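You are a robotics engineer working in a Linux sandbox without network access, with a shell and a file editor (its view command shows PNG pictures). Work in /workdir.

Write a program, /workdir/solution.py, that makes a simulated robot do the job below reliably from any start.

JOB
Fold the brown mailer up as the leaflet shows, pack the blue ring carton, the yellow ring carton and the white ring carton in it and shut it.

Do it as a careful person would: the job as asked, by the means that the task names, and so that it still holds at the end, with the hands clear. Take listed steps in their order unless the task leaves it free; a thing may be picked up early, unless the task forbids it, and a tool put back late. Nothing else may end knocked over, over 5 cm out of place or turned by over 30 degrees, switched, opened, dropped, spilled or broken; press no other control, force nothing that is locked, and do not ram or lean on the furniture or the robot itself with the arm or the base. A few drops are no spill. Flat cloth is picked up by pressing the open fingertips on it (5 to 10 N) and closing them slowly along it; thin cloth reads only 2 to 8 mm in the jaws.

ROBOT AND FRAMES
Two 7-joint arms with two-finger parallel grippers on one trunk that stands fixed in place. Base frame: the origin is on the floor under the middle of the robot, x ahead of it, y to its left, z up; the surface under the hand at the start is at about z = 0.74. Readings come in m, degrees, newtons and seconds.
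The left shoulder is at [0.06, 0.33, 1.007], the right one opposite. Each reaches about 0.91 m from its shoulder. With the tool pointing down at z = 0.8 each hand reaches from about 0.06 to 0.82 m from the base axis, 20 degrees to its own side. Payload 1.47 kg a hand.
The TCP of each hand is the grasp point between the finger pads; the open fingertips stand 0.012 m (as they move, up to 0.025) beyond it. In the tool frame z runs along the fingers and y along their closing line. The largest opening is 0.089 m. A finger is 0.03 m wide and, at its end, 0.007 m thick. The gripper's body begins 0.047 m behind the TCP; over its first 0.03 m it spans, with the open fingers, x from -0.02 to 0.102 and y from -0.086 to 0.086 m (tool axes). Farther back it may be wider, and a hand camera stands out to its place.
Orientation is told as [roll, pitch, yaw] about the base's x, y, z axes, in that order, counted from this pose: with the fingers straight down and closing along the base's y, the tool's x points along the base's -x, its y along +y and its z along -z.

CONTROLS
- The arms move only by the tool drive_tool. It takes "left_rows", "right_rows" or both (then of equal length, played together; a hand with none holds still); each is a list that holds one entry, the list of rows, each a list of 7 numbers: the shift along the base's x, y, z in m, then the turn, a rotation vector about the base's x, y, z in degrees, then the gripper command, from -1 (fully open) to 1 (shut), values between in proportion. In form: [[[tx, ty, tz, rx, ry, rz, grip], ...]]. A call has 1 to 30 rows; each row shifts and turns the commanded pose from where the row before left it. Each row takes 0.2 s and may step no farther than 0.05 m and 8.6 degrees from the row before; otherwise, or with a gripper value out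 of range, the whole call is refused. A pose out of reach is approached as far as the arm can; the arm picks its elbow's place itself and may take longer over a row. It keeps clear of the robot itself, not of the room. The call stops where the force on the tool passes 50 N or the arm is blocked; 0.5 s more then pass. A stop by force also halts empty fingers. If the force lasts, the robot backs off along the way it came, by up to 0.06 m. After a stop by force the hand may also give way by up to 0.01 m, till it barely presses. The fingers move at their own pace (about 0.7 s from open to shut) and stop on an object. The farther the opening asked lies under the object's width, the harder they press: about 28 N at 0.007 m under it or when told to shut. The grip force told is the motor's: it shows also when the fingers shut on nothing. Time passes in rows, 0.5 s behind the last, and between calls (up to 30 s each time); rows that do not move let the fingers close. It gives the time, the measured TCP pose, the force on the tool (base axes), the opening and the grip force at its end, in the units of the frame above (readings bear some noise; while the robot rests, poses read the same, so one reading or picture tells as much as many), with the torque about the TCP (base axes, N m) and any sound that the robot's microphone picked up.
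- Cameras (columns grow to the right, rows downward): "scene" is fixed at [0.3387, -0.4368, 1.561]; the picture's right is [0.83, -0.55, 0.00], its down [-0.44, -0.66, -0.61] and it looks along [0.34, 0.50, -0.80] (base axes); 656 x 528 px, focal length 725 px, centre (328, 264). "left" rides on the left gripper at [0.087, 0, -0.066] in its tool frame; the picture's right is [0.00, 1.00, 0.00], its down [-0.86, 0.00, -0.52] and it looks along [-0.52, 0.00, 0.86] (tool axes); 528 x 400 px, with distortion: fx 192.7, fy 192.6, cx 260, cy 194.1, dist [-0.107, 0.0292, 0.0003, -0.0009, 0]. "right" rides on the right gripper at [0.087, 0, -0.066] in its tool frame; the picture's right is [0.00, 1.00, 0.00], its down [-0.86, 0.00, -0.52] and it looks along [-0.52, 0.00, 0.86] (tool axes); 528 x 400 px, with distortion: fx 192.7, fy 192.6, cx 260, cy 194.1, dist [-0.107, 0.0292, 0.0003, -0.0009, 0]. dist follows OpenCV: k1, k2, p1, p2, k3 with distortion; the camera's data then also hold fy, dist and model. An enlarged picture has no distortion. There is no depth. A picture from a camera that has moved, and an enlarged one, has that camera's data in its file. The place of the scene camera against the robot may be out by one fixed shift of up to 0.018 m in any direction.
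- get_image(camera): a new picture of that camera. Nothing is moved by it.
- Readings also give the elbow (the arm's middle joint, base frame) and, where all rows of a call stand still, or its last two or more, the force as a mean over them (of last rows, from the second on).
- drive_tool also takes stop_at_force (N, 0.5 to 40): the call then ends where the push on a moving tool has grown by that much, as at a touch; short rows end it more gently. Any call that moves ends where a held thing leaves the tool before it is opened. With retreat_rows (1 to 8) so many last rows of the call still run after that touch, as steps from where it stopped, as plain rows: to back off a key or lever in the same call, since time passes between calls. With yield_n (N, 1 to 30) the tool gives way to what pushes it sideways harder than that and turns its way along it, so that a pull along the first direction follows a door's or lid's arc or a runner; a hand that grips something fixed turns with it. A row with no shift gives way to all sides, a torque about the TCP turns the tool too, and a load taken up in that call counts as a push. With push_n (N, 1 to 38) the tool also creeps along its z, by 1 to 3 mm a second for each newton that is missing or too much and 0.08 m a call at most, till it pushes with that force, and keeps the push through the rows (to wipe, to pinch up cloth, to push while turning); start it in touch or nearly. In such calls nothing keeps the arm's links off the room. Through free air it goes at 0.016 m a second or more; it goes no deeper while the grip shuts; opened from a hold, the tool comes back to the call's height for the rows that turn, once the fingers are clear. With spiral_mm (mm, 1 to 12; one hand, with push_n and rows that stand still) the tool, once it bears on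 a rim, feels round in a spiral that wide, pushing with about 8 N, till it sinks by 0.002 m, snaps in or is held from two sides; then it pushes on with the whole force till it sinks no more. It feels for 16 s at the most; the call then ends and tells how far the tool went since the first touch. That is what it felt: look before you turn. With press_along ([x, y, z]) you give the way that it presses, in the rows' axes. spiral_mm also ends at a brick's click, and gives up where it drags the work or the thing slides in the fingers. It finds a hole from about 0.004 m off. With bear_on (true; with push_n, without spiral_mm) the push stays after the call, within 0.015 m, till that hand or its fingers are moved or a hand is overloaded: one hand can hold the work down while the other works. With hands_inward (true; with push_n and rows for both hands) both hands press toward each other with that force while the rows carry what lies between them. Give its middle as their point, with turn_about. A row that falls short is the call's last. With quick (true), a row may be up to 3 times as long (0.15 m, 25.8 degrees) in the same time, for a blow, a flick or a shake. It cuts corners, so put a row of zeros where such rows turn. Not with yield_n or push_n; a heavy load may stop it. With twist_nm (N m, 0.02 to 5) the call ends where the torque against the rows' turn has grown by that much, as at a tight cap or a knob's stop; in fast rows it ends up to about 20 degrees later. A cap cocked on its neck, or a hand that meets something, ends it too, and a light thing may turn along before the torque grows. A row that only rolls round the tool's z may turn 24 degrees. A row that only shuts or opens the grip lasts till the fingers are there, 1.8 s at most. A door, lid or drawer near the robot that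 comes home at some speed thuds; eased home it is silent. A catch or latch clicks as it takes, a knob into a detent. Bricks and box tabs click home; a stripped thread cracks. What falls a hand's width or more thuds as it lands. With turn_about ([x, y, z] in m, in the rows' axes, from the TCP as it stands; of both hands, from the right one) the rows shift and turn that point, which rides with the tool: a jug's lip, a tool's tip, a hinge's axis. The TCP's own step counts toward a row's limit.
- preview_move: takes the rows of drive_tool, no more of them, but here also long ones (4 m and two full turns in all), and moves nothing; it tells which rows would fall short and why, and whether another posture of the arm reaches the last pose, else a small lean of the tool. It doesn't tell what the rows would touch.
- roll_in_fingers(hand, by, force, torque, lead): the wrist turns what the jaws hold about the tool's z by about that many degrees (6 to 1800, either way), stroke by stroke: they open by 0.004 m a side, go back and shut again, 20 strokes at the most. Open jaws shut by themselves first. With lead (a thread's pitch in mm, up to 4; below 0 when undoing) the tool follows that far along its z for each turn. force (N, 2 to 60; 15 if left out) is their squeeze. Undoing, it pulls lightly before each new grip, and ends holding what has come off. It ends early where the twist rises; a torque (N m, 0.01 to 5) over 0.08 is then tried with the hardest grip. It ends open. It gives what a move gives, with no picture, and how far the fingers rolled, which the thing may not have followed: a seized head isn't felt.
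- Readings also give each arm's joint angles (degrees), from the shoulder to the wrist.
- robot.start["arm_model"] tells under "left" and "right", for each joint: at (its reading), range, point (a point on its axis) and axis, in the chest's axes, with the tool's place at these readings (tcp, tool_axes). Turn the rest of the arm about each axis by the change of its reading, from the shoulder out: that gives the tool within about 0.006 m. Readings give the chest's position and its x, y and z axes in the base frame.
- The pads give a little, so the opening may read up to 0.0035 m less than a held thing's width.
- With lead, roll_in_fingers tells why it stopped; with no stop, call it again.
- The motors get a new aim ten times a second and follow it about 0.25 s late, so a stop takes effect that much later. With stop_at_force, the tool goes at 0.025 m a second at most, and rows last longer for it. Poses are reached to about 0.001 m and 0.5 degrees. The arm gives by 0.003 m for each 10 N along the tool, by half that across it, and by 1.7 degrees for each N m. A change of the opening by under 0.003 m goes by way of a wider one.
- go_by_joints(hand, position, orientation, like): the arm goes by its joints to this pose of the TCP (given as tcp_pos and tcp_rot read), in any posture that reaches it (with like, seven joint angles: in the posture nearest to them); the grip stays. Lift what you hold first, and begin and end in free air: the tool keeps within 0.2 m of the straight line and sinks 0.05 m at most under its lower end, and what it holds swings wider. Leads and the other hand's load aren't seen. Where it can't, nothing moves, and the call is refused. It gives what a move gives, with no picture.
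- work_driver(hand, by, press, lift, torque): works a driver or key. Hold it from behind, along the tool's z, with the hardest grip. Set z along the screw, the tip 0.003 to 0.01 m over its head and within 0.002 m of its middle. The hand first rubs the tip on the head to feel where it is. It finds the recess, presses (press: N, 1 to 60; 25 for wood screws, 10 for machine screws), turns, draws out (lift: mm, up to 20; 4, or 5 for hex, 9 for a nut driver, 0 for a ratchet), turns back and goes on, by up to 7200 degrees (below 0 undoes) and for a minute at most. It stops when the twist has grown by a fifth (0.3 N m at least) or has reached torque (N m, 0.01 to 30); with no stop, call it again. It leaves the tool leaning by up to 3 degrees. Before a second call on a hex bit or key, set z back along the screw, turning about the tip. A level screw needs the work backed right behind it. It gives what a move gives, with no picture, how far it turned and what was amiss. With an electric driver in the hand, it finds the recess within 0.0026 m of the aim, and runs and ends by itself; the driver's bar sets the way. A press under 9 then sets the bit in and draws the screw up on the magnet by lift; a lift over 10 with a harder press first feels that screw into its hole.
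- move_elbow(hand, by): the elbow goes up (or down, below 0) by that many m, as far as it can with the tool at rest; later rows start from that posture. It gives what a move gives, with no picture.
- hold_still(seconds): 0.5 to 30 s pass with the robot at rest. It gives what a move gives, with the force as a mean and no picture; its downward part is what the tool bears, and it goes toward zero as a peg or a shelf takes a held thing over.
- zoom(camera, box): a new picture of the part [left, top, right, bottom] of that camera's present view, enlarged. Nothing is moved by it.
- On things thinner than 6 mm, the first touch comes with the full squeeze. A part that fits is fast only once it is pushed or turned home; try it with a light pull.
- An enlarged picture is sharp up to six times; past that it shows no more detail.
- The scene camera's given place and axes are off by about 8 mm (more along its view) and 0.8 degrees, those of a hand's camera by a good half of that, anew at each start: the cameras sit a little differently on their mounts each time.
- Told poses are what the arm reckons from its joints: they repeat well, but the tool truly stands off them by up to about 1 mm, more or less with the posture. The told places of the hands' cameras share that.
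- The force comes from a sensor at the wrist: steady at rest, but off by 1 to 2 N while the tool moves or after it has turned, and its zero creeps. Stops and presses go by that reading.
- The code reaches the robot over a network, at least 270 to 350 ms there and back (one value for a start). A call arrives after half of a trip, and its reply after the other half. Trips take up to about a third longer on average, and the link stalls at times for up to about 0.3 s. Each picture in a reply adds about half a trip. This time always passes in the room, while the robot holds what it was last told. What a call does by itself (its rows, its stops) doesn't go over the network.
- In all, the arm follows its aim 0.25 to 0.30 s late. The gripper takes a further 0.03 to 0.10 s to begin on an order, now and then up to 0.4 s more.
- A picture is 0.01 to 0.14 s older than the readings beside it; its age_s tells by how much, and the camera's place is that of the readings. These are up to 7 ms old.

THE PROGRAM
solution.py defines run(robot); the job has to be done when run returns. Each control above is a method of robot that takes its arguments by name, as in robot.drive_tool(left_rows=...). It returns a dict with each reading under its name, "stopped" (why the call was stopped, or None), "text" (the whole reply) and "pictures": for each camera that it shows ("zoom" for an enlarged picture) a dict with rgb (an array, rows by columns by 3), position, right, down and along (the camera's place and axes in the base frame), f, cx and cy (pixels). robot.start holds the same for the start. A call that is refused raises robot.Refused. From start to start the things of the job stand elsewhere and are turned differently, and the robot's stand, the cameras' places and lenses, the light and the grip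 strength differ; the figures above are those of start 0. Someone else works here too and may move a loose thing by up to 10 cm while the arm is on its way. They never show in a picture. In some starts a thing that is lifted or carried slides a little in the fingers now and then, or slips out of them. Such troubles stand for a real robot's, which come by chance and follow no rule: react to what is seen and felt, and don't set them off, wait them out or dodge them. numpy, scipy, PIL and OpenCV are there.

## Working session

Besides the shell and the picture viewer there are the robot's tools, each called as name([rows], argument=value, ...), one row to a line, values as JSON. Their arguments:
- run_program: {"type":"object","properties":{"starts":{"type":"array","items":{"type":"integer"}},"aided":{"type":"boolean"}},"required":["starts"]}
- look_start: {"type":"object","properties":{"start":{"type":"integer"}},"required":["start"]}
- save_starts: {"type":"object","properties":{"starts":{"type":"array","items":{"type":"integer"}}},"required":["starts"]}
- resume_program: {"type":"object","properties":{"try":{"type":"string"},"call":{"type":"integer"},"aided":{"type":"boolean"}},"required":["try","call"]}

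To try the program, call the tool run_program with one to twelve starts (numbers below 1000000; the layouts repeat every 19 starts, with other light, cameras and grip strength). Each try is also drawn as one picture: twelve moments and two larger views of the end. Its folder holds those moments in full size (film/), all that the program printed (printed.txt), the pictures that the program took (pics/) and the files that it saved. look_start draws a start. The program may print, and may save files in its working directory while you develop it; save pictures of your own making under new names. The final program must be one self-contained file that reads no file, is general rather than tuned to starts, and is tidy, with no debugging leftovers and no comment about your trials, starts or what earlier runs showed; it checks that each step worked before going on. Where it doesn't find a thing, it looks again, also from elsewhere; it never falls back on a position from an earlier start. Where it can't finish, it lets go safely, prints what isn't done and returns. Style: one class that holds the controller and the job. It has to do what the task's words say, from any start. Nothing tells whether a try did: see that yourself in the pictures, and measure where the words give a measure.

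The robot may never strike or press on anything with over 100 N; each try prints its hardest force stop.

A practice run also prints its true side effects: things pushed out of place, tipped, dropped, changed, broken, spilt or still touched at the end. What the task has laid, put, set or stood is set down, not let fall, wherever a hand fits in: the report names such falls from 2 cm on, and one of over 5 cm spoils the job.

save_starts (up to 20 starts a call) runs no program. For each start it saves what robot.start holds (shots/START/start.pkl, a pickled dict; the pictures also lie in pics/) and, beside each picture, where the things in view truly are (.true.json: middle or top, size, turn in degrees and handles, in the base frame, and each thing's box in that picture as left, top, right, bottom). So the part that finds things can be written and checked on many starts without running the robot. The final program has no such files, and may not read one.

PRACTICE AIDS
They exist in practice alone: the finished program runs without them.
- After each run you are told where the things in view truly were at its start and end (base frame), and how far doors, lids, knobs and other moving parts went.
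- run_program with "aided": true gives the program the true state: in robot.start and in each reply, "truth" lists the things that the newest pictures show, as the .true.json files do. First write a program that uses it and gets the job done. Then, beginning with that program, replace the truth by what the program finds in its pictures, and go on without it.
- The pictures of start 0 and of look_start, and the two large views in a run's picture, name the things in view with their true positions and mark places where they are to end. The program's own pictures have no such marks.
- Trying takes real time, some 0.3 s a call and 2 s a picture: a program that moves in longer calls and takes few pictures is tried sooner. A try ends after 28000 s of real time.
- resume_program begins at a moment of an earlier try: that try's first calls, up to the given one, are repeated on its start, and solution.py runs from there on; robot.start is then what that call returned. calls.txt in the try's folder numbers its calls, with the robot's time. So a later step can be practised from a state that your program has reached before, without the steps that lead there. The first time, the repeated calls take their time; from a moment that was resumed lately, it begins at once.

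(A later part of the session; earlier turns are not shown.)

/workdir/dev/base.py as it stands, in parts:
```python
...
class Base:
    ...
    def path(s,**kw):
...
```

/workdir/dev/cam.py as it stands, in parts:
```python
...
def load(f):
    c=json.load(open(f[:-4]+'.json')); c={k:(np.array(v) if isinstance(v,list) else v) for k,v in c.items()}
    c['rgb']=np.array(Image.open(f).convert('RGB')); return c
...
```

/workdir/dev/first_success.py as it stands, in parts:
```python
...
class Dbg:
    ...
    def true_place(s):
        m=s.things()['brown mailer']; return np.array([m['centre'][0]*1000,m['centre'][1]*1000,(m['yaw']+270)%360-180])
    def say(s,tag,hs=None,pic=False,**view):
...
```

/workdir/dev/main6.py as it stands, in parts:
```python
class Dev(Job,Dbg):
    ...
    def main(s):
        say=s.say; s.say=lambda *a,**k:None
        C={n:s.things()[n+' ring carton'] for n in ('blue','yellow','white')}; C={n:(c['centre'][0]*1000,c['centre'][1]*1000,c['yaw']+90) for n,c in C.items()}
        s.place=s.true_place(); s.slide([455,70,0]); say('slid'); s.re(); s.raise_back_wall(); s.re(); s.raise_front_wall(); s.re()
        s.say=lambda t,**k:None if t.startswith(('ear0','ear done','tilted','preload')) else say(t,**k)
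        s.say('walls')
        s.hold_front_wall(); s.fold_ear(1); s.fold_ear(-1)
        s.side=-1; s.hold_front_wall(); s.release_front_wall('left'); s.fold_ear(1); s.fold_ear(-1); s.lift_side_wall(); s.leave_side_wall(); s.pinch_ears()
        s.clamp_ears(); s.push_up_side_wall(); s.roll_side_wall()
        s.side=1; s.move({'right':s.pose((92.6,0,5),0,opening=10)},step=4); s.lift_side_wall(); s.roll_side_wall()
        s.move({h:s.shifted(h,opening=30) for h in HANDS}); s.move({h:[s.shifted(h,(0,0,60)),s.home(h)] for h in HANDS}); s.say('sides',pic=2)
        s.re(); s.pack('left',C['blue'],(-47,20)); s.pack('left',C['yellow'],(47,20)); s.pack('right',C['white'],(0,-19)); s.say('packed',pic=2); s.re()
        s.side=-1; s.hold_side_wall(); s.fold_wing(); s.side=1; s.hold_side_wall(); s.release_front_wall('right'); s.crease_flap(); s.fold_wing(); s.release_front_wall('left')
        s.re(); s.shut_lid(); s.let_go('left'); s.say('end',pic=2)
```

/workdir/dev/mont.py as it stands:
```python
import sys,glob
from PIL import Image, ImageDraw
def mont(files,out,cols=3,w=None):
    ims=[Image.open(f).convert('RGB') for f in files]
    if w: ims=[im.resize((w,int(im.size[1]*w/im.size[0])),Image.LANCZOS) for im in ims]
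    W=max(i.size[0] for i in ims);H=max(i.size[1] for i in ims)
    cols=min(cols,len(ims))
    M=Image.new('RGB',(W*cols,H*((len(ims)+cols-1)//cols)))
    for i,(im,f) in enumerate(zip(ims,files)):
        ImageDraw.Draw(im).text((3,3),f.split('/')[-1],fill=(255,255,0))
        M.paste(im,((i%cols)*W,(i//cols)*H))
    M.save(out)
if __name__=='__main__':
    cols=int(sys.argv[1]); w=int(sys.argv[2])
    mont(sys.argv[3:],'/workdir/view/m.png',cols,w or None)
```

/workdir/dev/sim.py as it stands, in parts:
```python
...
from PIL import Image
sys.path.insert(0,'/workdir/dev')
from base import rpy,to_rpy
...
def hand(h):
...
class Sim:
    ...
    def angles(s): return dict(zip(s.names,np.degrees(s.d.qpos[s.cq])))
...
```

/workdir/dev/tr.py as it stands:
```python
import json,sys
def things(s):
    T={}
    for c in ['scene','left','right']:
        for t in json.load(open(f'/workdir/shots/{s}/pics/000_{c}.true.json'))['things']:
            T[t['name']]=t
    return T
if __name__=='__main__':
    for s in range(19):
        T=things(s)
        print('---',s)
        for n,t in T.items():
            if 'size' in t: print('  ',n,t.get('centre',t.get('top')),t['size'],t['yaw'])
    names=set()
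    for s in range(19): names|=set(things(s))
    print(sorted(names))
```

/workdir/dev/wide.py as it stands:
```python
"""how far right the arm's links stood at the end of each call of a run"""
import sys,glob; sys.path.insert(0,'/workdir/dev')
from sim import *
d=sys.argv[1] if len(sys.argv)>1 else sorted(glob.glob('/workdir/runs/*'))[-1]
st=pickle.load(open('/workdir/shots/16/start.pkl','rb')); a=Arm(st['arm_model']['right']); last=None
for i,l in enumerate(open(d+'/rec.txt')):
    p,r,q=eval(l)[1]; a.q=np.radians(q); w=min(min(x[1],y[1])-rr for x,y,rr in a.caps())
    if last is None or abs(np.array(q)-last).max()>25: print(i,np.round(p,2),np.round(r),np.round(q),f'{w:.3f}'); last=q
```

View /workdir/view/m.png

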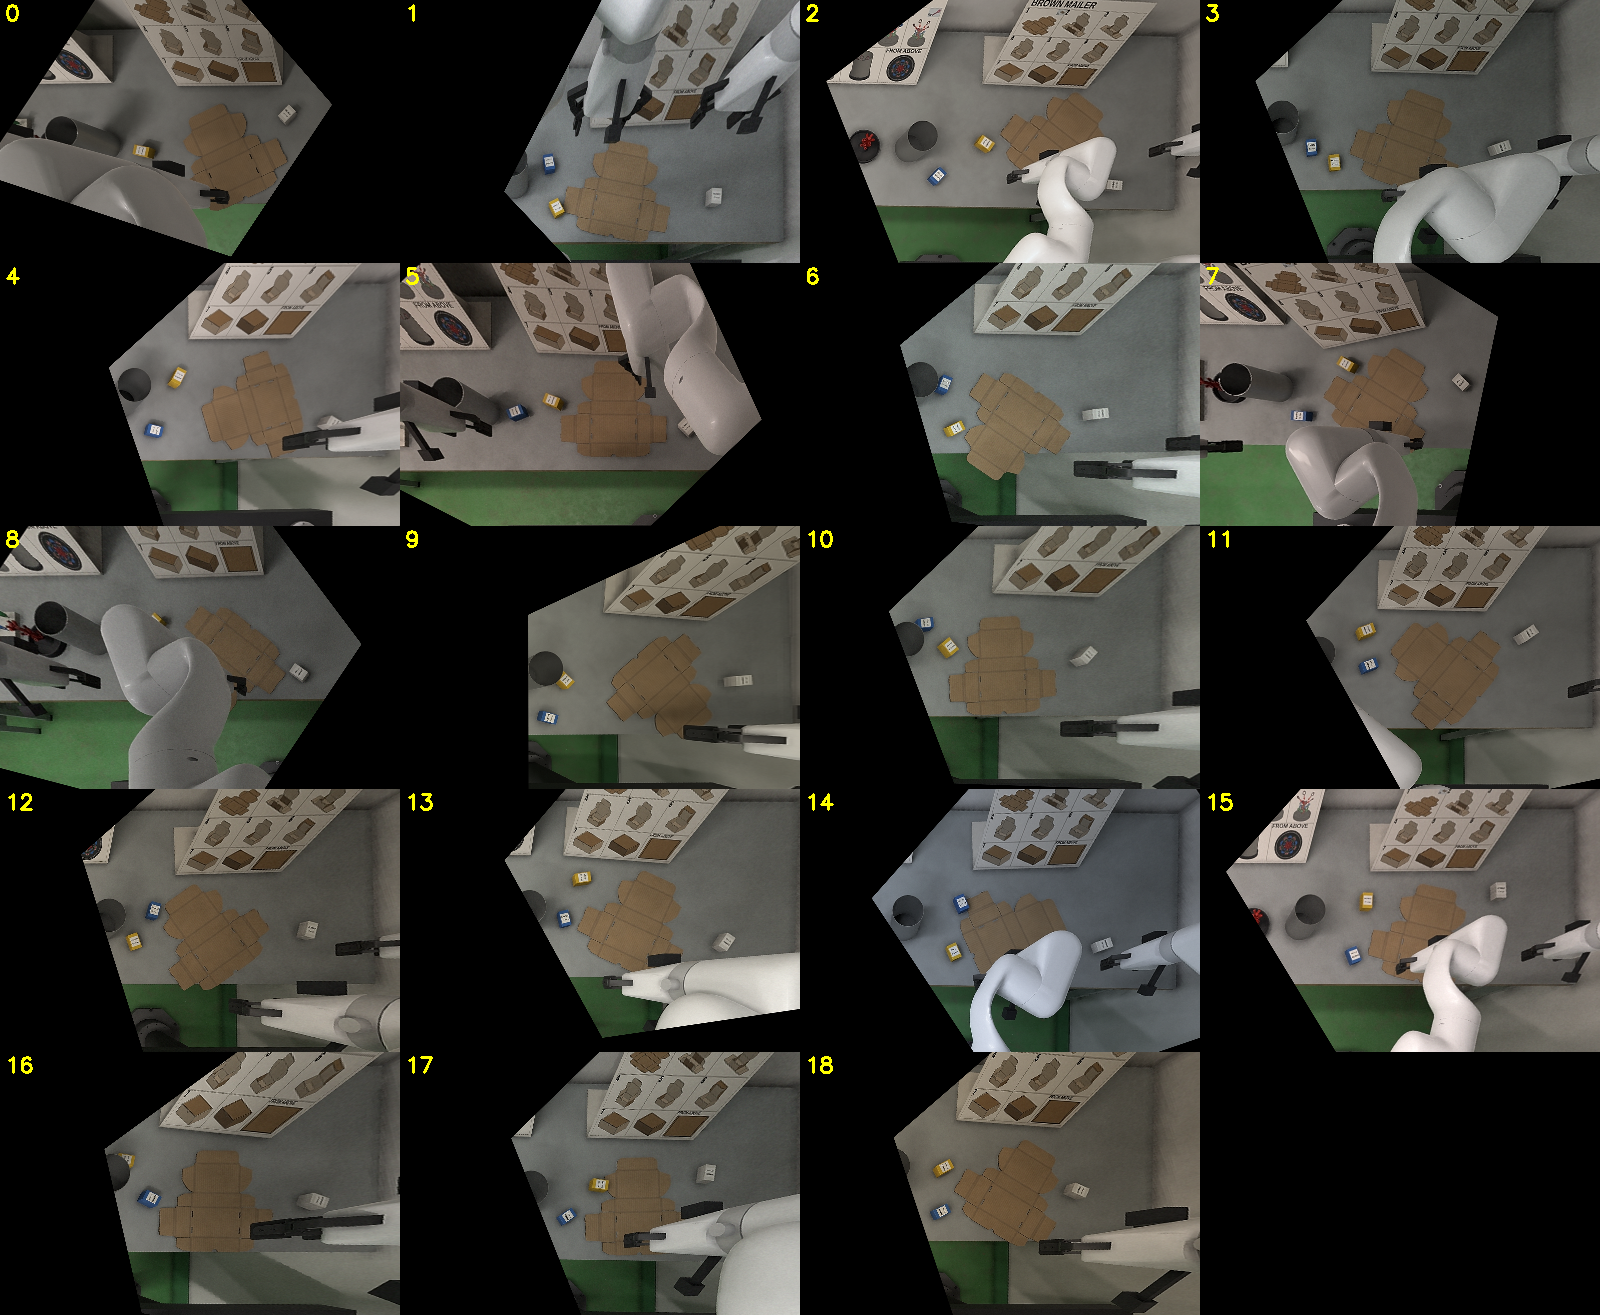

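```bash
cd /workdir/shots; python3 ../dev/mont.py 4 400 $(for s in 1 2 5 7 8 9 14 15; do echo $s/pics/000_left.png $s/pics/000_right.png; done); cd ../dev; python3 wide.py ../runs/028_start16 | awk '$NF<-0.43'; echo; python3 wide.py ../runs/033_start16 | awk '$NF<-0.43'; python3 -c "
import pickle; st=pickle.load(open('/workdir/shots/1/start.pkl','rb')); print({k:v for k,v in st['pictures']['left'].items() if k!='rgb'})"
```

```text
39 [ 0.43 -0.13  0.91] [-0.  0. 90.] [-101.    8.  130.  134.   -8.   52.  125.] -0.432

16 [ 0.42 -0.13  0.9 ] [ 0.  0. 92.] [-94.   9. 125. 134. -10.  52. 125.] -0.438
{'position': array([0.3128, 0.2321, 1.1321]), 'right': array([6.0e-04, 1.0e+00, 1.2e-03]), 'down': array([ 0.855 , -0.0011,  0.5187]), 'along': array([ 5.187e-01,  8.000e-04, -8.550e-01]), 'f': 192.7, 'cx': 260.0, 'cy': 194.1, 'fy': 192.6, 'dist': array([-0.107 ,  0.0292,  0.0003, -0.0009,  0.    ]), 'model': 'radial', 'age_s': 0.032}
```

View /workdir/view/m.png

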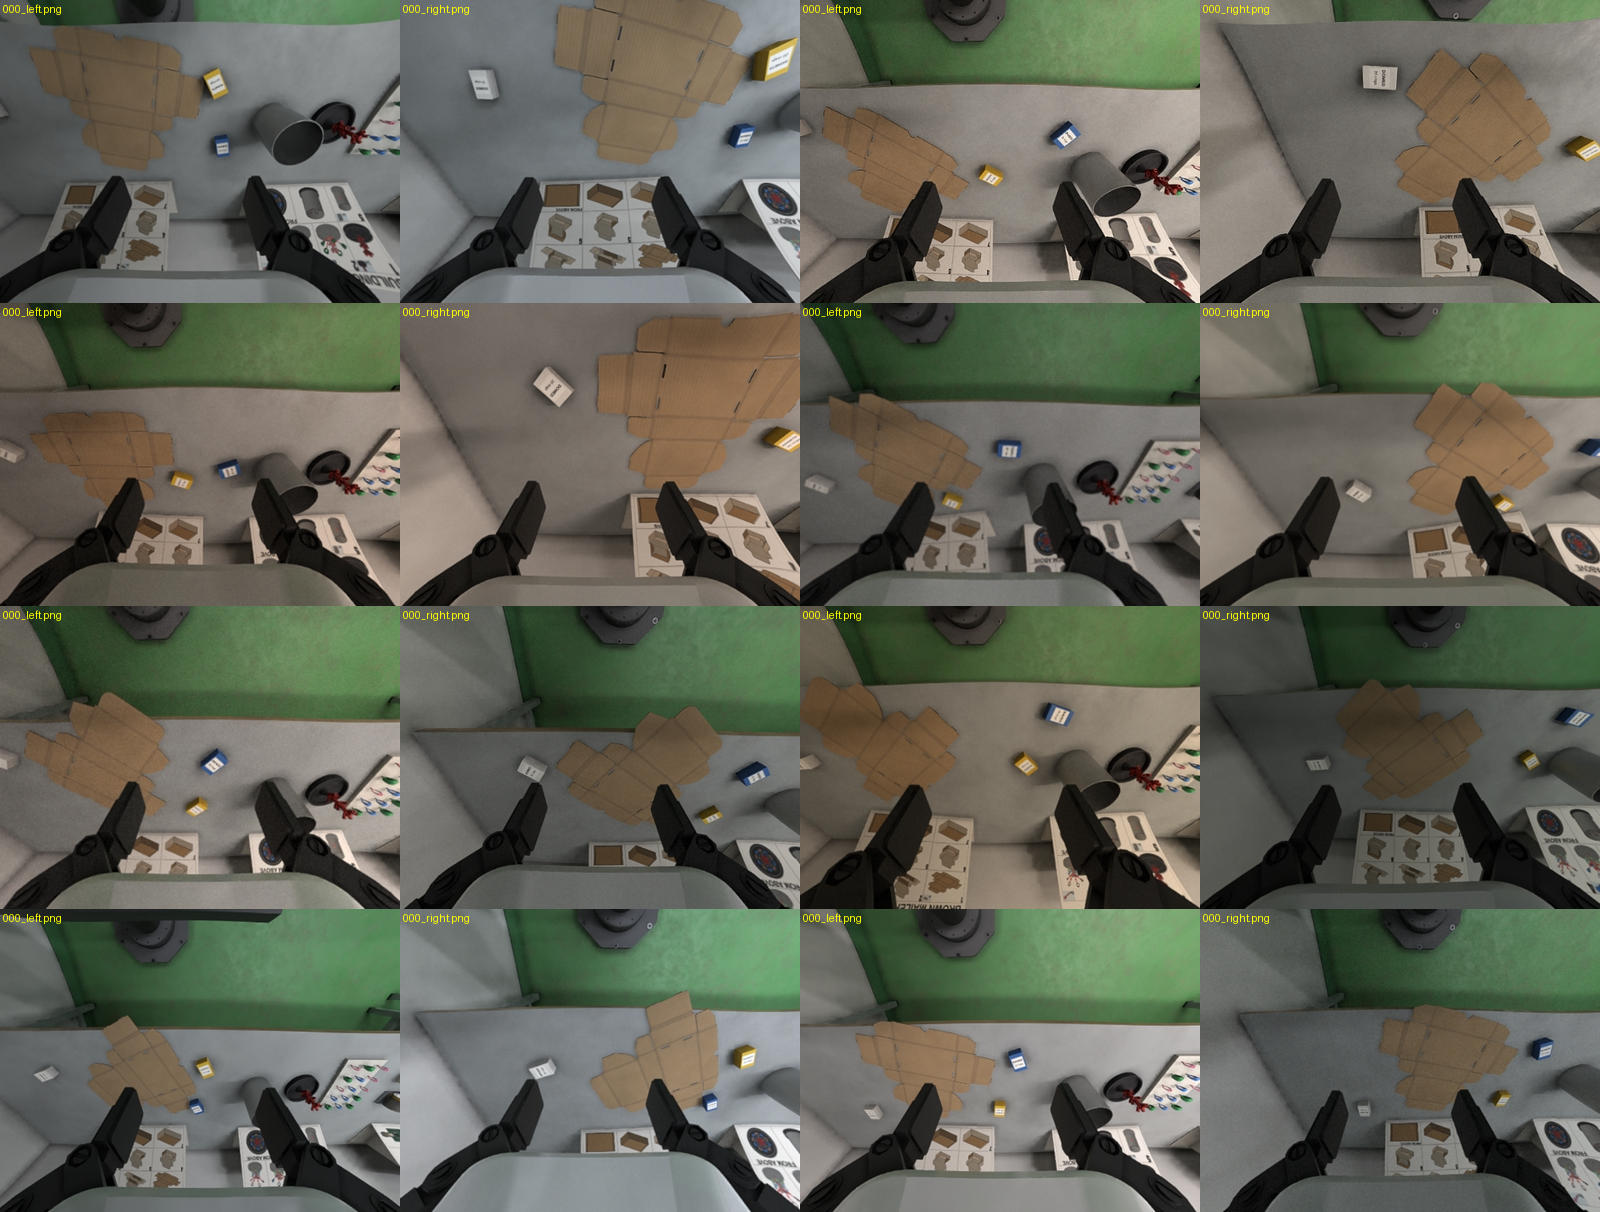

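```bash
cd /workdir/dev; cat > p/head.py <<'E'
"""Fold a mailer from its blank, pack three ring cartons in it and shut it.

Lengths are in mm, angles in degrees.
A place is (x, y, turn) on the table. The mailer's own axes start at the middle of its base:
X to the right, Y toward the lid, Z up; at turn 0 the lid points away from the robot.
A pose of a hand is (x, y, z of the fingertips, yaw, lean toward x, lean toward y, opening).
"""
import itertools
import re
from types import SimpleNamespace

import cv2
import numpy as np
from scipy.ndimage import map_coordinates
from scipy.optimize import least_squares
from scipy.spatial.transform import Rotation

HANDS = ("left", "right")
SHOULDERS = {"left": (60, 330), "right": (60, -330)}
DOWN = np.diag([-1.0, 1, -1])
OPEN = 89.0
CARD = 3.0
CARTON_LIES = ((38, 60, 28), (28, 60, 38), (28, 38, 60))


def both_sides(half):
    return half + [(-x, y) for x, y in reversed(half)]


def die_line():
    """For each (panel, side): its parent, how far out its crease lies, which way it extends, and its outline."""
    base, front, back, lid = ("base", 0), ("front", 0), ("back", 0), ("lid", 0)
    panels = {
        base: (None, 0, (0, 1), both_sides([(95.8, -57.4), (95.8, 57.4)])),
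        front: (base, 57.4, (0, -1), both_sides([(4, -102.5), (10.5, -112.2), (93.7, -112.2), (93.7, -57.4)])),
        back: (base, 57.4, (0, 1), both_sides([(93.7, 57.4), (93.7, 112.7)])),
        lid: (back, 112.7, (0, 1), both_sides([(85, 112.7), (85, 224.2)])),
        ("flap", 0): (lid, 224.2, (0, 1), both_sides([(80, 224.2), (80, 254), (77, 264), (70, 271), (60, 273.5)])),
    }
    ear = np.array([(92.6, 60.2), (142, 60.2), (146.2, 64.3), (146.2, 95), (121, 108.8), (92.6, 110.5)])
    wing = np.array([(84.4, 115.8), (91.5, 116.3), (107, 128), (126, 154.5), (130.8, 164), (130.8, 202.5), (84.4, 218)])
    outer = np.array([(95.8, -58.9), (151.5, -58.9), (151.5, 58.9), (95.8, 58.9)])
    top = np.array([(150.8, -55), (157.6, -55), (157.6, 55), (150.8, 55)])
    inner = np.array(both_sides([(55, 157.6), (52, 211), (41, 211), (41, 213.7), (19, 213.7), (19, 211)]))[:, ::-1]
    for side in (-1, 1):
        panels["front ear", side] = (front, 92.6, (side, 0), ear * (side, -1))
        panels["back ear", side] = (back, 92.6, (side, 0), ear * (side, 1))
        panels["wing", side] = (lid, 84.4, (side, 0), wing * (side, 1))
        panels["outer", side] = (base, 95.8, (side, 0), outer * (side, 1))
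        panels["top", side] = (("outer", side), 150.8, (side, 0), top * (side, 1))
        panels["inner", side] = (("top", side), 157.6, (side, 0), inner * (side, 1))
    return panels


PANELS = die_line()


def wrap(degrees, period=360):
    return (degrees + period / 2) % period - period / 2


def polar(radius, degrees):
    return radius * np.array([np.cos(np.radians(degrees)), np.sin(np.radians(degrees))])


def rotation(axis, degrees):
    return Rotation.from_rotvec(np.radians(degrees) * np.asarray(axis, float)).as_matrix()


def placed(points, places, table):
    """Base-frame positions of a thing's own points, for one place or an array of places."""
    points, places = np.asarray(points, float), np.asarray(places, float)
    x, y, turn = (places[..., i].reshape(places.shape[:-1] + (1,) * (points.ndim - 1)) for i in range(3))
    sin, cos = np.sin(np.radians(turn)), np.cos(np.radians(turn))
    right, ahead, up = np.moveaxis(points, -1, 0)
    return np.stack(np.broadcast_arrays(x + sin * right + cos * ahead, y - cos * right + sin * ahead, table + up), -1)


def beads(outline, spacing):
    """Points strung along a closed outline, its corners among them."""
    sides = zip(np.asarray(outline, float), np.roll(outline, -1, 0))
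    return np.vstack([np.linspace(a, b, int(np.linalg.norm(b - a) / spacing) + 1, endpoint=False) for a, b in sides])


def folded(folds, spacing=7):
    """Outline and normal of each panel of a mailer whose creases are bent by these angles."""
    frames, shape = {None: (np.eye(3), np.array([0, 0, CARD / 2]))}, {}
    for name, (parent, distance, (x, y), outline) in PANELS.items():
        (axes, origin), crease = frames[parent], distance * np.array([x, y, 0])
        bent = axes @ rotation([y, -x, 0], folds.get(name, 0))
        frames[name] = bent, origin + (axes - bent) @ crease
        shape[name] = beads(outline, spacing) @ bent[:, :2].T + frames[name][1], bent[:, 2]
    return shape


def search(score, middle, spans, steps, rounds=3):
    """The best place on a grid that is refined round by round, and its score."""
    spans, steps = np.array(spans, float), np.array(steps, float)
    for _ in range(rounds):
        ticks = (np.arange(-(span // step), span // step + 1) * step for span, step in zip(spans, steps))
        grid = middle + np.array(list(itertools.product(*ticks)))
        scores = np.concatenate([score(part) for part in np.array_split(grid, len(grid) // 1000 + 1)])
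        middle, spans, steps = grid[scores.argmax()], 1.4 * steps, steps / 3
    return middle, scores.max()


def make_view(picture):
    """A hand camera's picture, white-balanced on its grey parts, with maps of where it shows brown card."""
    rgb = cv2.GaussianBlur(picture["rgb"].astype(np.float32), (0, 0), 0.7) + 2
    red, green, blue = np.moveaxis(rgb, -1, 0)
    grey = (abs(np.log(red / blue)) < 0.38) & (abs(np.log(green ** 2 / red / blue)) < 0.25) & (green > 35)
    rgb /= np.median(rgb[grey] / green[grey, None], axis=0) * np.median(green[grey])
    red, green, blue = np.moveaxis(rgb, -1, 0)
    hue = np.clip((red / green - 0.98) / 0.05, 0, 1) * np.clip((blue / red - 0.22) / 0.1, 0, 1)
    brown = hue * np.clip((red / blue - 1.25) / 0.3, 0, 1)
    hidden = cv2.dilate(((green < 0.42) & (brown < 0.3)).astype(np.uint8), np.ones((3, 3), np.uint8))
    return SimpleNamespace(
        rgb=rgb, card=hue * np.maximum(red - blue, 0), brown=2 * brown - 1,
        hidden=cv2.morphologyEx(hidden, cv2.MORPH_OPEN, np.ones((9, 9), np.uint8)) > 0,
        position=1000 * np.array(picture["position"]), axes=np.column_stack([picture[k] for k in ("right", "down", "along")]),
        focus=np.array([picture["f"], picture.get("fy", picture["f"])]), centre=np.array([picture["cx"], picture["cy"]]) - 0.5,
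        lens=picture.get("dist", np.zeros(5)), error=np.zeros(6))


def project(view, points):
    """Pixels of base-frame points; view.error is the camera's shift and turn on its mount."""
    local = ((points - view.position) @ view.axes - view.error[:3]) @ rotation(view.error[3:], 1)
    x, y = (np.clip(local[..., i] / np.maximum(local[..., 2], 1e-3), -4, 4) for i in (0, 1))
    (k1, k2, p1, p2, k3), r = view.lens, x * x + y * y
    radial = 1 + r * (k1 + r * (k2 + r * k3))
    bent = x * radial + 2 * p1 * x * y + p2 * (r + 2 * x * x), y * radial + 2 * p2 * x * y + p1 * (r + 2 * y * y)
    return np.stack(bent, -1) * view.focus + view.centre


def sample(image, pixels, outside=0.0):
    if image.ndim == 3:
        return np.stack([sample(image[..., i], pixels, outside) for i in range(3)], -1)
    return map_coordinates(image.astype(np.float32), np.moveaxis(pixels[..., ::-1], -1, 0), order=1, cval=outside)


def silhouette(view, outlines):
    mask = np.zeros(view.card.shape, np.uint8)
    for outline in outlines:
        cv2.fillPoly(mask, [np.round(16 * project(view, outline)).astype(np.int32)], 1, shift=4)
    return mask


def match_edges(view, shape, panels, place, table, reach):
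    """Pair points of these panels' outlines with the nearest border of brown card, up to reach pixels off.

    Gives the points (mailer's axes), their normals and the borders' offsets in the picture, and how many were sought.
    """
    mask = silhouette(view, [placed(outline, place, table) for outline, _ in shape.values()])
    starts = np.vstack([shape[name][0] for name in panels])
    ends = np.vstack([np.roll(shape[name][0], -1, 0) for name in panels])
    faces = np.vstack([np.tile(CARD / 2 * shape[name][1], (len(shape[name][0]), 1)) for name in panels])
    points = (starts + ends) / 2
    pixels, ahead, raised = (project(view, placed(p, place, table)) for p in (points, ends, points + faces))
    normals = (ahead - pixels)[:, ::-1] * (1, -1) / np.linalg.norm(ahead - pixels + 1e-9, axis=1)[:, None]
    normals *= np.where(sample(mask, pixels + 3 * normals) > 0.5, -1, 1)[:, None]
    points += faces * np.sign(((raised - pixels) * normals).sum(1))[:, None]
    sought = (sample(mask, pixels - 3 * normals) > 0.5) & (sample(mask, pixels + 2 * normals, 1) < 0.5)
    sought &= (sample(mask | view.hidden, pixels + 6 * normals, 1) < 0.5) & (sample(view.hidden, pixels - 3 * normals, 1) < 0.5)
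    offsets = np.arange(-reach - 2, reach + 2.1, 0.5)
    lines = pixels[:, None] + offsets[:, None] * normals[:, None]
    card = sample(view.card, lines, np.nan)
    drop, offsets = np.nan_to_num(card[:, :-8] - card[:, 8:]), offsets[4:-4]
    best = (drop * (1 - 0.3 * abs(offsets) / reach)).argmax(1)
    rows = np.arange(len(best))
    found = sought & (drop[rows, best] > 0.08) & (drop[rows, best] > 0.5 * card[rows, best])
    weights = np.maximum(drop - 0.6 * drop[rows, best, None], 1e-9) * (abs(offsets - offsets[best, None]) < 4)
    borders = (pixels * normals).sum(1) + (weights * offsets).sum(1) / weights.sum(1)
    return points[found], normals[found], borders[found], sought.sum()


def carton_score(view, size, places, floor):
    """How clearly the edges of a carton of this size show at each of the places."""
    corners = np.array([(-1, -1, 2), (1, -1, 2), (1, 1, 2), (-1, 1, 2)]) * size / 2
    edges = corners[:, None] + np.linspace(0.12, 0.88, 6)[:, None] * (np.roll(corners, -1, 0) - corners)[:, None]
    outward = np.array([(0, -1, 0), (1, 0, 0), (0, 1, 0), (-1, 0, 0)])[:, None]
    gap = outward * np.linalg.norm(view.position - [*places[0, :2], floor]) / 150
    steps = []
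    for level in (edges, edges * (1, 1, 0)):
        inside, outside = (placed(level + sign * gap, places, floor) for sign in (-1, 1))
        change = sample(view.rgb, project(view, inside), np.nan) - sample(view.rgb, project(view, outside), np.nan)
        steps.append(np.sqrt(np.minimum(np.linalg.norm(np.nan_to_num(change).mean(2), axis=2), 0.5) / 0.5))
    facing = ((view.position - outside) * (outside - inside)).sum(3).mean(2) / np.linalg.norm(gap[0]) > 15
    return np.where(facing, 0.7 * np.maximum(*steps) + 0.3 * np.minimum(*steps), steps[0]).mean(1)


def tool_axes(pose):
    return rotation([-pose[5], pose[4], 0], 1) @ rotation([0, 0, 1], pose[3]) @ DOWN


def pose_from(tip, axes, like):
    """The pose with these tool axes; its yaw is counted on from that of like, whose opening it keeps."""
    up = -axes[:, 2]
    lean = np.degrees(up[:2] / np.sinc(np.arccos(min(up[2], 1)) / np.pi))
    level = rotation([lean[1], -lean[0], 0], 1) @ axes
    return np.r_[tip, like[3] + wrap(np.degrees(np.arctan2(-level[1, 0], -level[0, 0])) - like[3]), lean, like[6]]


def tip_length(opening):
    """How far the fingertips stand beyond the TCP."""
    return np.sqrt(55.0 ** 2 - (opening / 2 - 9) ** 2) - 30


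def tcp_of(pose):
    return pose[:3] - tool_axes(pose)[:, 2] * tip_length(pose[6])


def row_between(start, end):
    turn = Rotation.from_matrix(tool_axes(end) @ tool_axes(start).T).as_rotvec(degrees=True)
    return np.r_[(tcp_of(end) - tcp_of(start)) / 1000, turn, np.clip(1 - 2 * end[6] / OPEN, -1, 1)].tolist()


def above(pose, height):
    return pose + [0, 0, height, 0, 0, 0, 0]

E
cat > p/see.py <<'E'

    # ---- Seeing ----

    def view_of(self, hand, picture):
        view = make_view(picture)
        view.hand, view.error = hand, self.camera_error[hand]
        pose = self.measured(hand)
        palm = project(view, tcp_of(pose) + tool_axes(pose) @ (27, 0, -44))
        view.hidden[max(int(palm[1]), 0):] = True
        view.brown[view.hidden] = 0
        return view

    def look(self, hands=HANDS):
        return [self.view_of(hand, self.robot.get_image(camera=hand)["pictures"][hand]) for hand in hands]

    def top_view(self, view, xs, ys, height=0):
        """The colours of a level grid above the table; NaN where the camera can't see it."""
        pixels = project(view, np.stack(np.broadcast_arrays(xs[:, None], ys, self.table + height), -1))
        return np.where(sample(view.hidden, pixels, 1)[..., None] > 0, np.nan, sample(view.rgb, pixels, np.nan))

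    def find_table_edge(self, views):
        """The x at which the coloured floor gives way to the grey table."""
        xs, ys = np.arange(150.0, 650), np.arange(-300.0, 500, 5)
        votes = 0
        for view in views:
            tint = np.log(self.top_view(view, xs, ys)).std(2)
            votes = votes + np.nan_to_num(np.clip(tint[:-6], 0.04, 0.14) - np.clip(tint[6:], 0.04, 0.14)).sum(1)
        if votes.max() < 1:
            raise RuntimeError("the table's edge is not in view")
        self.edge = xs[3 + votes.argmax()]

    def search_mailer(self, views, middle, spans):
        """The place at which the mailer's panels lie most fully on brown."""
        outlines = [outline for outline, _ in folded(self.folds, 60).values()]
        points = np.vstack([0.9 * outline + 0.1 * outline.mean(0) for outline in outlines])

        def score(places):
            return sum(sample(view.brown, project(view, placed(points, places, self.table))).mean(1) for view in views)

        return search(score, middle, spans, (22, 22, 10))[0]

    def fit_mailer(self, views, place, calibrate=False):
        """Fit the outlines of the mailer's firm panels to the views; gives the place and the share of them that fits."""
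        shape = folded(self.folds)
        hands = HANDS if calibrate else ()
        values = np.r_[place, np.zeros(6 * len(hands))]

        def misfits(values):
            for view in views if calibrate else ():
                view.error = values[3:].reshape(-1, 6)[hands.index(view.hand)]
            return np.concatenate([(project(view, placed(points, values[:3], self.table)) * normals).sum(1) - borders
                                   for view, (points, normals, borders, _) in zip(views, matches)])

        for reach in (14, 10, 6, 4, 3):
            matches = [match_edges(view, shape, self.firm, values[:3], self.table, reach) for view in views]
            if sum(len(match[0]) for match in matches) < 25:
                return place, 0
            values = least_squares(lambda v: np.r_[misfits(v), v[3:] * np.tile((0.2, 0.2, 0.2, 2, 2, 2), len(hands))],
                                   values, loss="cauchy", f_scale=reach / 4).x
        return np.r_[values[:2], wrap(values[2])], (abs(misfits(values)) < 1.5).sum() / sum(match[3] for match in matches)

    def carton_spots(self, view, colour):
        """Middles of carton-sized patches of this colour on the table."""
        xs, ys = self.edge + np.arange(0.0, 480, 3), np.arange(-620.0, 680, 3)
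        top = self.top_view(view, xs, ys, 22)
        red, green, blue = np.moveaxis(np.nan_to_num(top, nan=1), -1, 0)
        masks = {"blue": blue > 1.7 * red, "yellow": (red > 3 * blue) & (green > 0.65 * red) & (red > 0.6)}
        if colour == "white":
            around = cv2.medianBlur(np.clip(80 * green, 0, 255).astype(np.uint8), 41) / 80
            others = cv2.dilate((masks["blue"] | masks["yellow"]).astype(np.uint8), np.ones((13, 13), np.uint8))
            masks["white"] = (np.minimum(red, blue) > 1.2 * around) & (others == 0)
        mask = cv2.morphologyEx(masks[colour].astype(np.uint8), cv2.MORPH_CLOSE, np.ones((11, 11), np.uint8))
        _, _, stats, middles = cv2.connectedComponentsWithStats(mask)
        return [(xs[0] + 3 * row, ys[0] + 3 * column) for (column, row), stat in zip(middles[1:], stats[1:])
                if stat[4] > 50 and max(stat[2:4]) < 45]

    def fit_carton(self, view, spot):
        """The carton that shows best near this spot: its place, its size as it lies, and how clearly it shows."""
        fits = []
        for size in CARTON_LIES:
            place, score = search(lambda places: carton_score(view, size, places, self.table), (*spot, 0), (21, 21, 90), (3, 3, 7.5))
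            fits.append(SimpleNamespace(place=place, size=size, score=score - 0.06 * CARTON_LIES.index(size)))
        return max(fits, key=lambda fit: fit.score)
E
cat > vt.py <<'E'
import sys,pickle,time,os; sys.path.insert(0,'/workdir/dev')
from tr import things
EDGE=[390,240,390,440,440,390,440,440,490,390,440,390,440,440,440,440,390,390,440]
exec(open('/workdir/dev/p/head.py').read()+'''
class V:
    def __init__(s,st):
        s.reading=st; s.table=740.; s.folds={}; s.firm=list(PANELS); s.camera_error={h:np.zeros(6) for h in HANDS}
    def measured(s,h):
        axes=Rotation.from_euler("xyz",s.reading[h+"_tcp_rot"],degrees=True).as_matrix()@DOWN
        return pose_from(1000*np.array(s.reading[h+"_tcp_pos"])+axes[:,2]*tip_length(OPEN),axes,np.r_[np.zeros(6),OPEN])
'''+open('/workdir/dev/p/see.py').read())
def load(n):
    st=pickle.load(open(f'/workdir/shots/{n}/start.pkl','rb')); s=V(st); return s,[s.view_of(h,st['pictures'][h]) for h in HANDS],things(n)
tp=lambda t:np.array([t['centre'][0]*1000,t['centre'][1]*1000,t['yaw']+90])
if __name__=='__main__':
  np.set_printoptions(precision=1,suppress=True,linewidth=200)
  for n in range(int(sys.argv[1]),int(sys.argv[2])):
    s,vs,T=load(n); t=time.time(); s.find_table_edge(vs); e0=s.edge
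    p0=s.search_mailer(vs,(s.edge+200,0,0),(200,350,180)); p,q=s.fit_mailer(vs,p0,True); s.find_table_edge(vs); m=tp(T['brown mailer'])
    o=f'{n} edge {e0-EDGE[n%19]:.0f} {s.edge-EDGE[n%19]:.0f} {wrap(p0-m)} {wrap(p-m)} q{q:.2f} {time.time()-t:.0f}s'
    for c in ('blue','yellow','white'):
        m=tp(T[c+' ring carton']); o+=' |'+c[0]
        for v in vs:
            for sp in s.carton_spots(v,c):
                f=s.fit_carton(v,sp); d=np.linalg.norm((f.place-m)[:2]); o+=f' {v.hand[0]}{f.score:.2f}:'+(f'{d:.0f}/{wrap(f.place[2]-m[2],180):.0f}'+'*'*CARTON_LIES.index(f.size) if d<40 else f'X({sp[0]-s.edge:.0f},{sp[1]:.0f})')
    print(o,f'{time.time()-t:.0f}s',flush=True)
E
(python3 vt.py 0 10 > /tmp/a & python3 vt.py 10 19 > /tmp/b; wait); cat /tmp/a /tmp/b
```

```text
0 edge -14 -17 [ 83.2 -29.1 118.3] [104.9   3.9 127.5] q0.21 1s |b l0.94:8/82 r1.00:12/1 |y l0.96:26/4 r0.97:13/-8 |w l0.62:X(312,67) l0.56:X(312,530) l0.95:10/3 l0.78:X(470,-137) l0.68:X(473,217) r0.99:X(212,354) r0.25:X(292,669) r0.53:X(307,502) r0.93:14/-5 r0.81:X(462,140) r0.88:X(468,488) 5s
1 edge -8 -26 [  71.9   45.  -116.9] [  45.3   42.2 -114.5] q0.14 1s |b l0.96:37/2 r0.94:X(265,309) |y r0.99:32/-7 |w l0.49:X(249,387) l0.68:X(461,89) r0.72:X(62,209) r0.65:X(139,324) r0.99:30/-0 r0.46:X(295,466) r0.72:X(470,-114) 4s
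2 edge -6 -8 [  88.8    7.9 -116.3] [ 114.5  -51.  -125.8] q0.21 1s |b l0.94:28/87 |y l0.97:20/2 r0.95:X(343,127) |w l0.51:X(15,593) l0.70:X(283,389) l0.88:X(299,640) r1.00:15/-21 r0.60:X(280,129) r0.86:X(373,176) 4s
3 edge -10 -12 [  80.4   22.3 -117.8] [ 109.5    2.6 -127.8] q0.23 1s |b l0.98:6/24 r1.00:23/-17 |y r0.99:17/-12 |w l0.99:X(115,350) l0.97:7/-9 l0.75:X(465,27) l0.73:X(466,157) r0.66:X(104,458) r0.99:X(106,360) r0.97:21/-3 r0.62:X(281,511) r0.65:X(457,-196) r0.82:X(465,122) r0.76:X(468,-76) 5s
4 edge -57 -57 [ 39.7  83.7 117.3] [ 23.3 106.4 126.9] q0.23 1s |b l0.99:0/3 |y l0.94:1/-4 r1.00:13/-12 |w l0.97:11/-2 l0.93:X(205,659) l0.20:X(182,-610) l0.62:X(275,364) l0.66:X(279,-152) l0.87:X(309,624) l0.53:X(317,489) r0.98:15/0 r1.00:X(343,192) r0.92:X(465,394) r0.72:X(471,-280) r0.87:X(470,75) 5s
5 edge -6 -7 [-29.6  30.4   0. ] [ 0.1  0.9 -0.5] q0.97 1s |b l0.96:8/-88 |y l0.98:2/3 r0.93:38/2 |w l0.75:22/-89 l0.73:X(204,627) l0.64:X(267,536) l0.91:X(463,536) l0.73:X(470,146) l0.73:X(473,315) r1.00:2/-5 r0.44:X(207,-569) r0.57:X(207,236) r0.88:X(278,290) r0.70:X(457,-57) r0.77:X(466,115) 5s
6 edge -10 -2 [-21.1  86.4 118.3] [-43.3 102.2 125. ] q0.22 1s |b l0.92:12/-90 r0.95:27/10 |y l1.00:6/-1 r0.97:14/12 |w l0.93:9/-13 l0.59:X(230,466) r0.98:X(81,348) r0.48:X(94,459) r0.90:24/-5 4s
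7 edge -12 -7 [35.1 10.3 -7.9] [ 0.2 -8.7 -0.4] q0.98 1s |b l0.94:8/1 |y l0.95:8/4 r0.98:14/-16 |w l0.64:X(258,621) l0.92:14/2 l0.50:X(305,546) l0.65:X(432,400) l0.71:X(446,273) l0.88:X(470,594) r0.56:X(67,422) r0.34:X(147,-533) r0.72:X(168,476) r0.96:9/0 r0.53:X(312,607) r0.98:X(342,319) r0.82:X(455,157) 6s
8 edge -7 7 [ -87.3   -0.7 -117.6] [ -58.7  -13.4 -116.5] q0.26 1s |b l0.85:X(81,268) r1.00:26/10 |y l0.88:20/8 r0.98:X(300,265) |w l0.82:X(74,659) l0.77:X(197,635) l0.56:X(200,-316) l0.92:X(413,504) l0.72:X(449,241) r0.40:X(55,-568) r0.95:15/-13 r0.61:X(138,431) r0.98:X(343,300) 5s
9 edge -15 -8 [ -1.3 -21.7  -1. ] [ 0.2 -2.8 -0.3] q0.97 1s |b l0.95:13/6 r1.00:3/3 |y l0.98:2/-2 r1.00:6/12 |w l0.64:X(17,-97) l0.48:X(3,21) l0.42:X(25,636) l0.92:X(210,661) l0.76:36/19 l0.98:X(229,258) l0.52:X(237,341) l0.80:X(307,622) l0.67:X(309,-111) l0.19:X(430,-611) l0.73:X(468,-337) l0.90:X(469,580) r0.81:X(20,316) r0.50:X(151,422) r0.96:3/-2 r1.00:X(227,267) r0.67:X(292,385) r0.72:X(465,-338) r0.80:X(471,-195) 8s
10 edge -1 -2 [20.4 28.  -6.3] [5.6 0.8 0.1] q0.99 1s |b l0.94:14/8 r0.94:34/42 |y l0.96:7/6 r0.99:7/8 |w l0.95:7/4 l0.84:X(465,-234) r0.97:8/2 r0.71:X(261,115) r0.99:X(278,349) r0.55:X(295,546) 4s
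11 edge 0 -3 [  47.9  100.7 -132.2] [  34.8   46.9 -128.2] q0.28 1s |b l0.93:X(226,217) r0.97:X(229,163) |y r0.99:X(357,155) |w l0.59:X(279,435) l0.60:X(434,181) r0.93:X(349,-427) r0.99:X(386,192) r0.69:X(457,-282) r0.75:X(459,-139) r0.82:X(462,95) 4s
12 edge -7 -7 [30.7 -9.1  6.1] [0.5 0.2 0.2] q0.98 1s |b l0.92:9/88 r0.99:2/-8 |y r1.00:3/54 |w l1.00:X(179,387) l0.96:7/-2 l0.70:X(205,576) l0.76:X(305,671) r0.99:X(138,408) r0.97:4/-6 r0.59:X(447,-166) 4s
13 edge 4 1 [28.2 24.4 -3.8] [ 9.1  1.9 -0.3] q0.99 1s |b l0.91:3/-3 r0.99:11/-33 |y l0.99:11/-2 r0.99:12/15 |w l0.96:7/0 l0.93:X(247,671) l0.65:X(253,410) l0.72:X(313,583) l0.99:X(404,184) l0.92:X(471,411) l0.85:X(470,-3) l0.91:X(472,610) r0.99:7/-1 r0.72:X(164,464) r0.63:X(293,385) r0.99:X(404,194) 6s
14 edge -8 -6 [  97.4  -54.2 -117.1] [  92.9  -76.6 -127.8] q0.29 1s |b l1.00:X(398,250) r0.95:2/-58 |y l0.90:X(164,307) r0.97:6/-2 |w l0.51:X(30,232) l0.95:X(92,-244) l1.00:X(209,313) l0.95:X(451,236) l0.53:X(465,459) r0.41:X(130,458) r0.96:10/-1 r0.69:X(394,228) r0.83:X(468,78) r0.93:X(471,486) 5s
15 edge -8 12 [  80.4   38.8 -117. ] [ 143.9   52.6 -127.4] q0.23 1s |b l0.99:37/4 r0.96:X(204,395) |y l0.90:X(297,285) r0.96:X(428,265) |w l0.91:X(352,-204) l0.94:X(340,285) r0.44:X(152,548) r0.99:X(245,417) r0.97:X(306,-275) r0.54:X(349,669) r0.76:X(436,-208) r0.80:X(469,-80) r0.96:X(467,292) 5s
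16 edge -3 -9 [27.9 21.3 -6.8] [-2.1 -1.9  0.3] q0.96 1s |b l0.95:2/1 |y l0.87:3/2 r0.90:11/-2 |w l0.71:21/42 l0.58:X(282,536) l0.62:X(285,92) l0.72:X(454,-123) l0.75:X(466,266) l0.78:X(466,108) r0.99:2/0 r0.65:X(316,-348) r0.69:X(323,81) r0.90:X(351,445) r0.95:X(467,253) r0.92:X(470,532) 5s
17 edge -11 -6 [100.6 -27.7 132.4] [109.2 -47.3 127.9] q0.23 1s |b l0.96:6/70 r1.00:15/22 |y l0.98:11/1 r0.98:5/5 |w l0.66:X(8,-119) l0.83:X(314,644) l0.95:14/-2 r0.41:X(18,289) r0.46:X(135,372) r0.59:X(288,375) r0.98:X(303,121) r0.95:3/8 r0.93:X(456,589) r0.95:X(470,381) r0.61:X(472,-209) 5s
18 edge -5 1 [  88.4   14.7 -118.9] [ 112.6  -36.6 -128.8] q0.23 1s |b l0.94:28/0 r0.98:22/-19 |y l0.99:31/-1 r0.98:35/4 |w l0.98:33/-4 l0.95:X(453,642) l0.76:X(464,6) l0.77:X(467,204) r0.97:33/0 r0.98:X(284,306) r0.53:X(290,490) r0.71:X(458,-178) 5s
```

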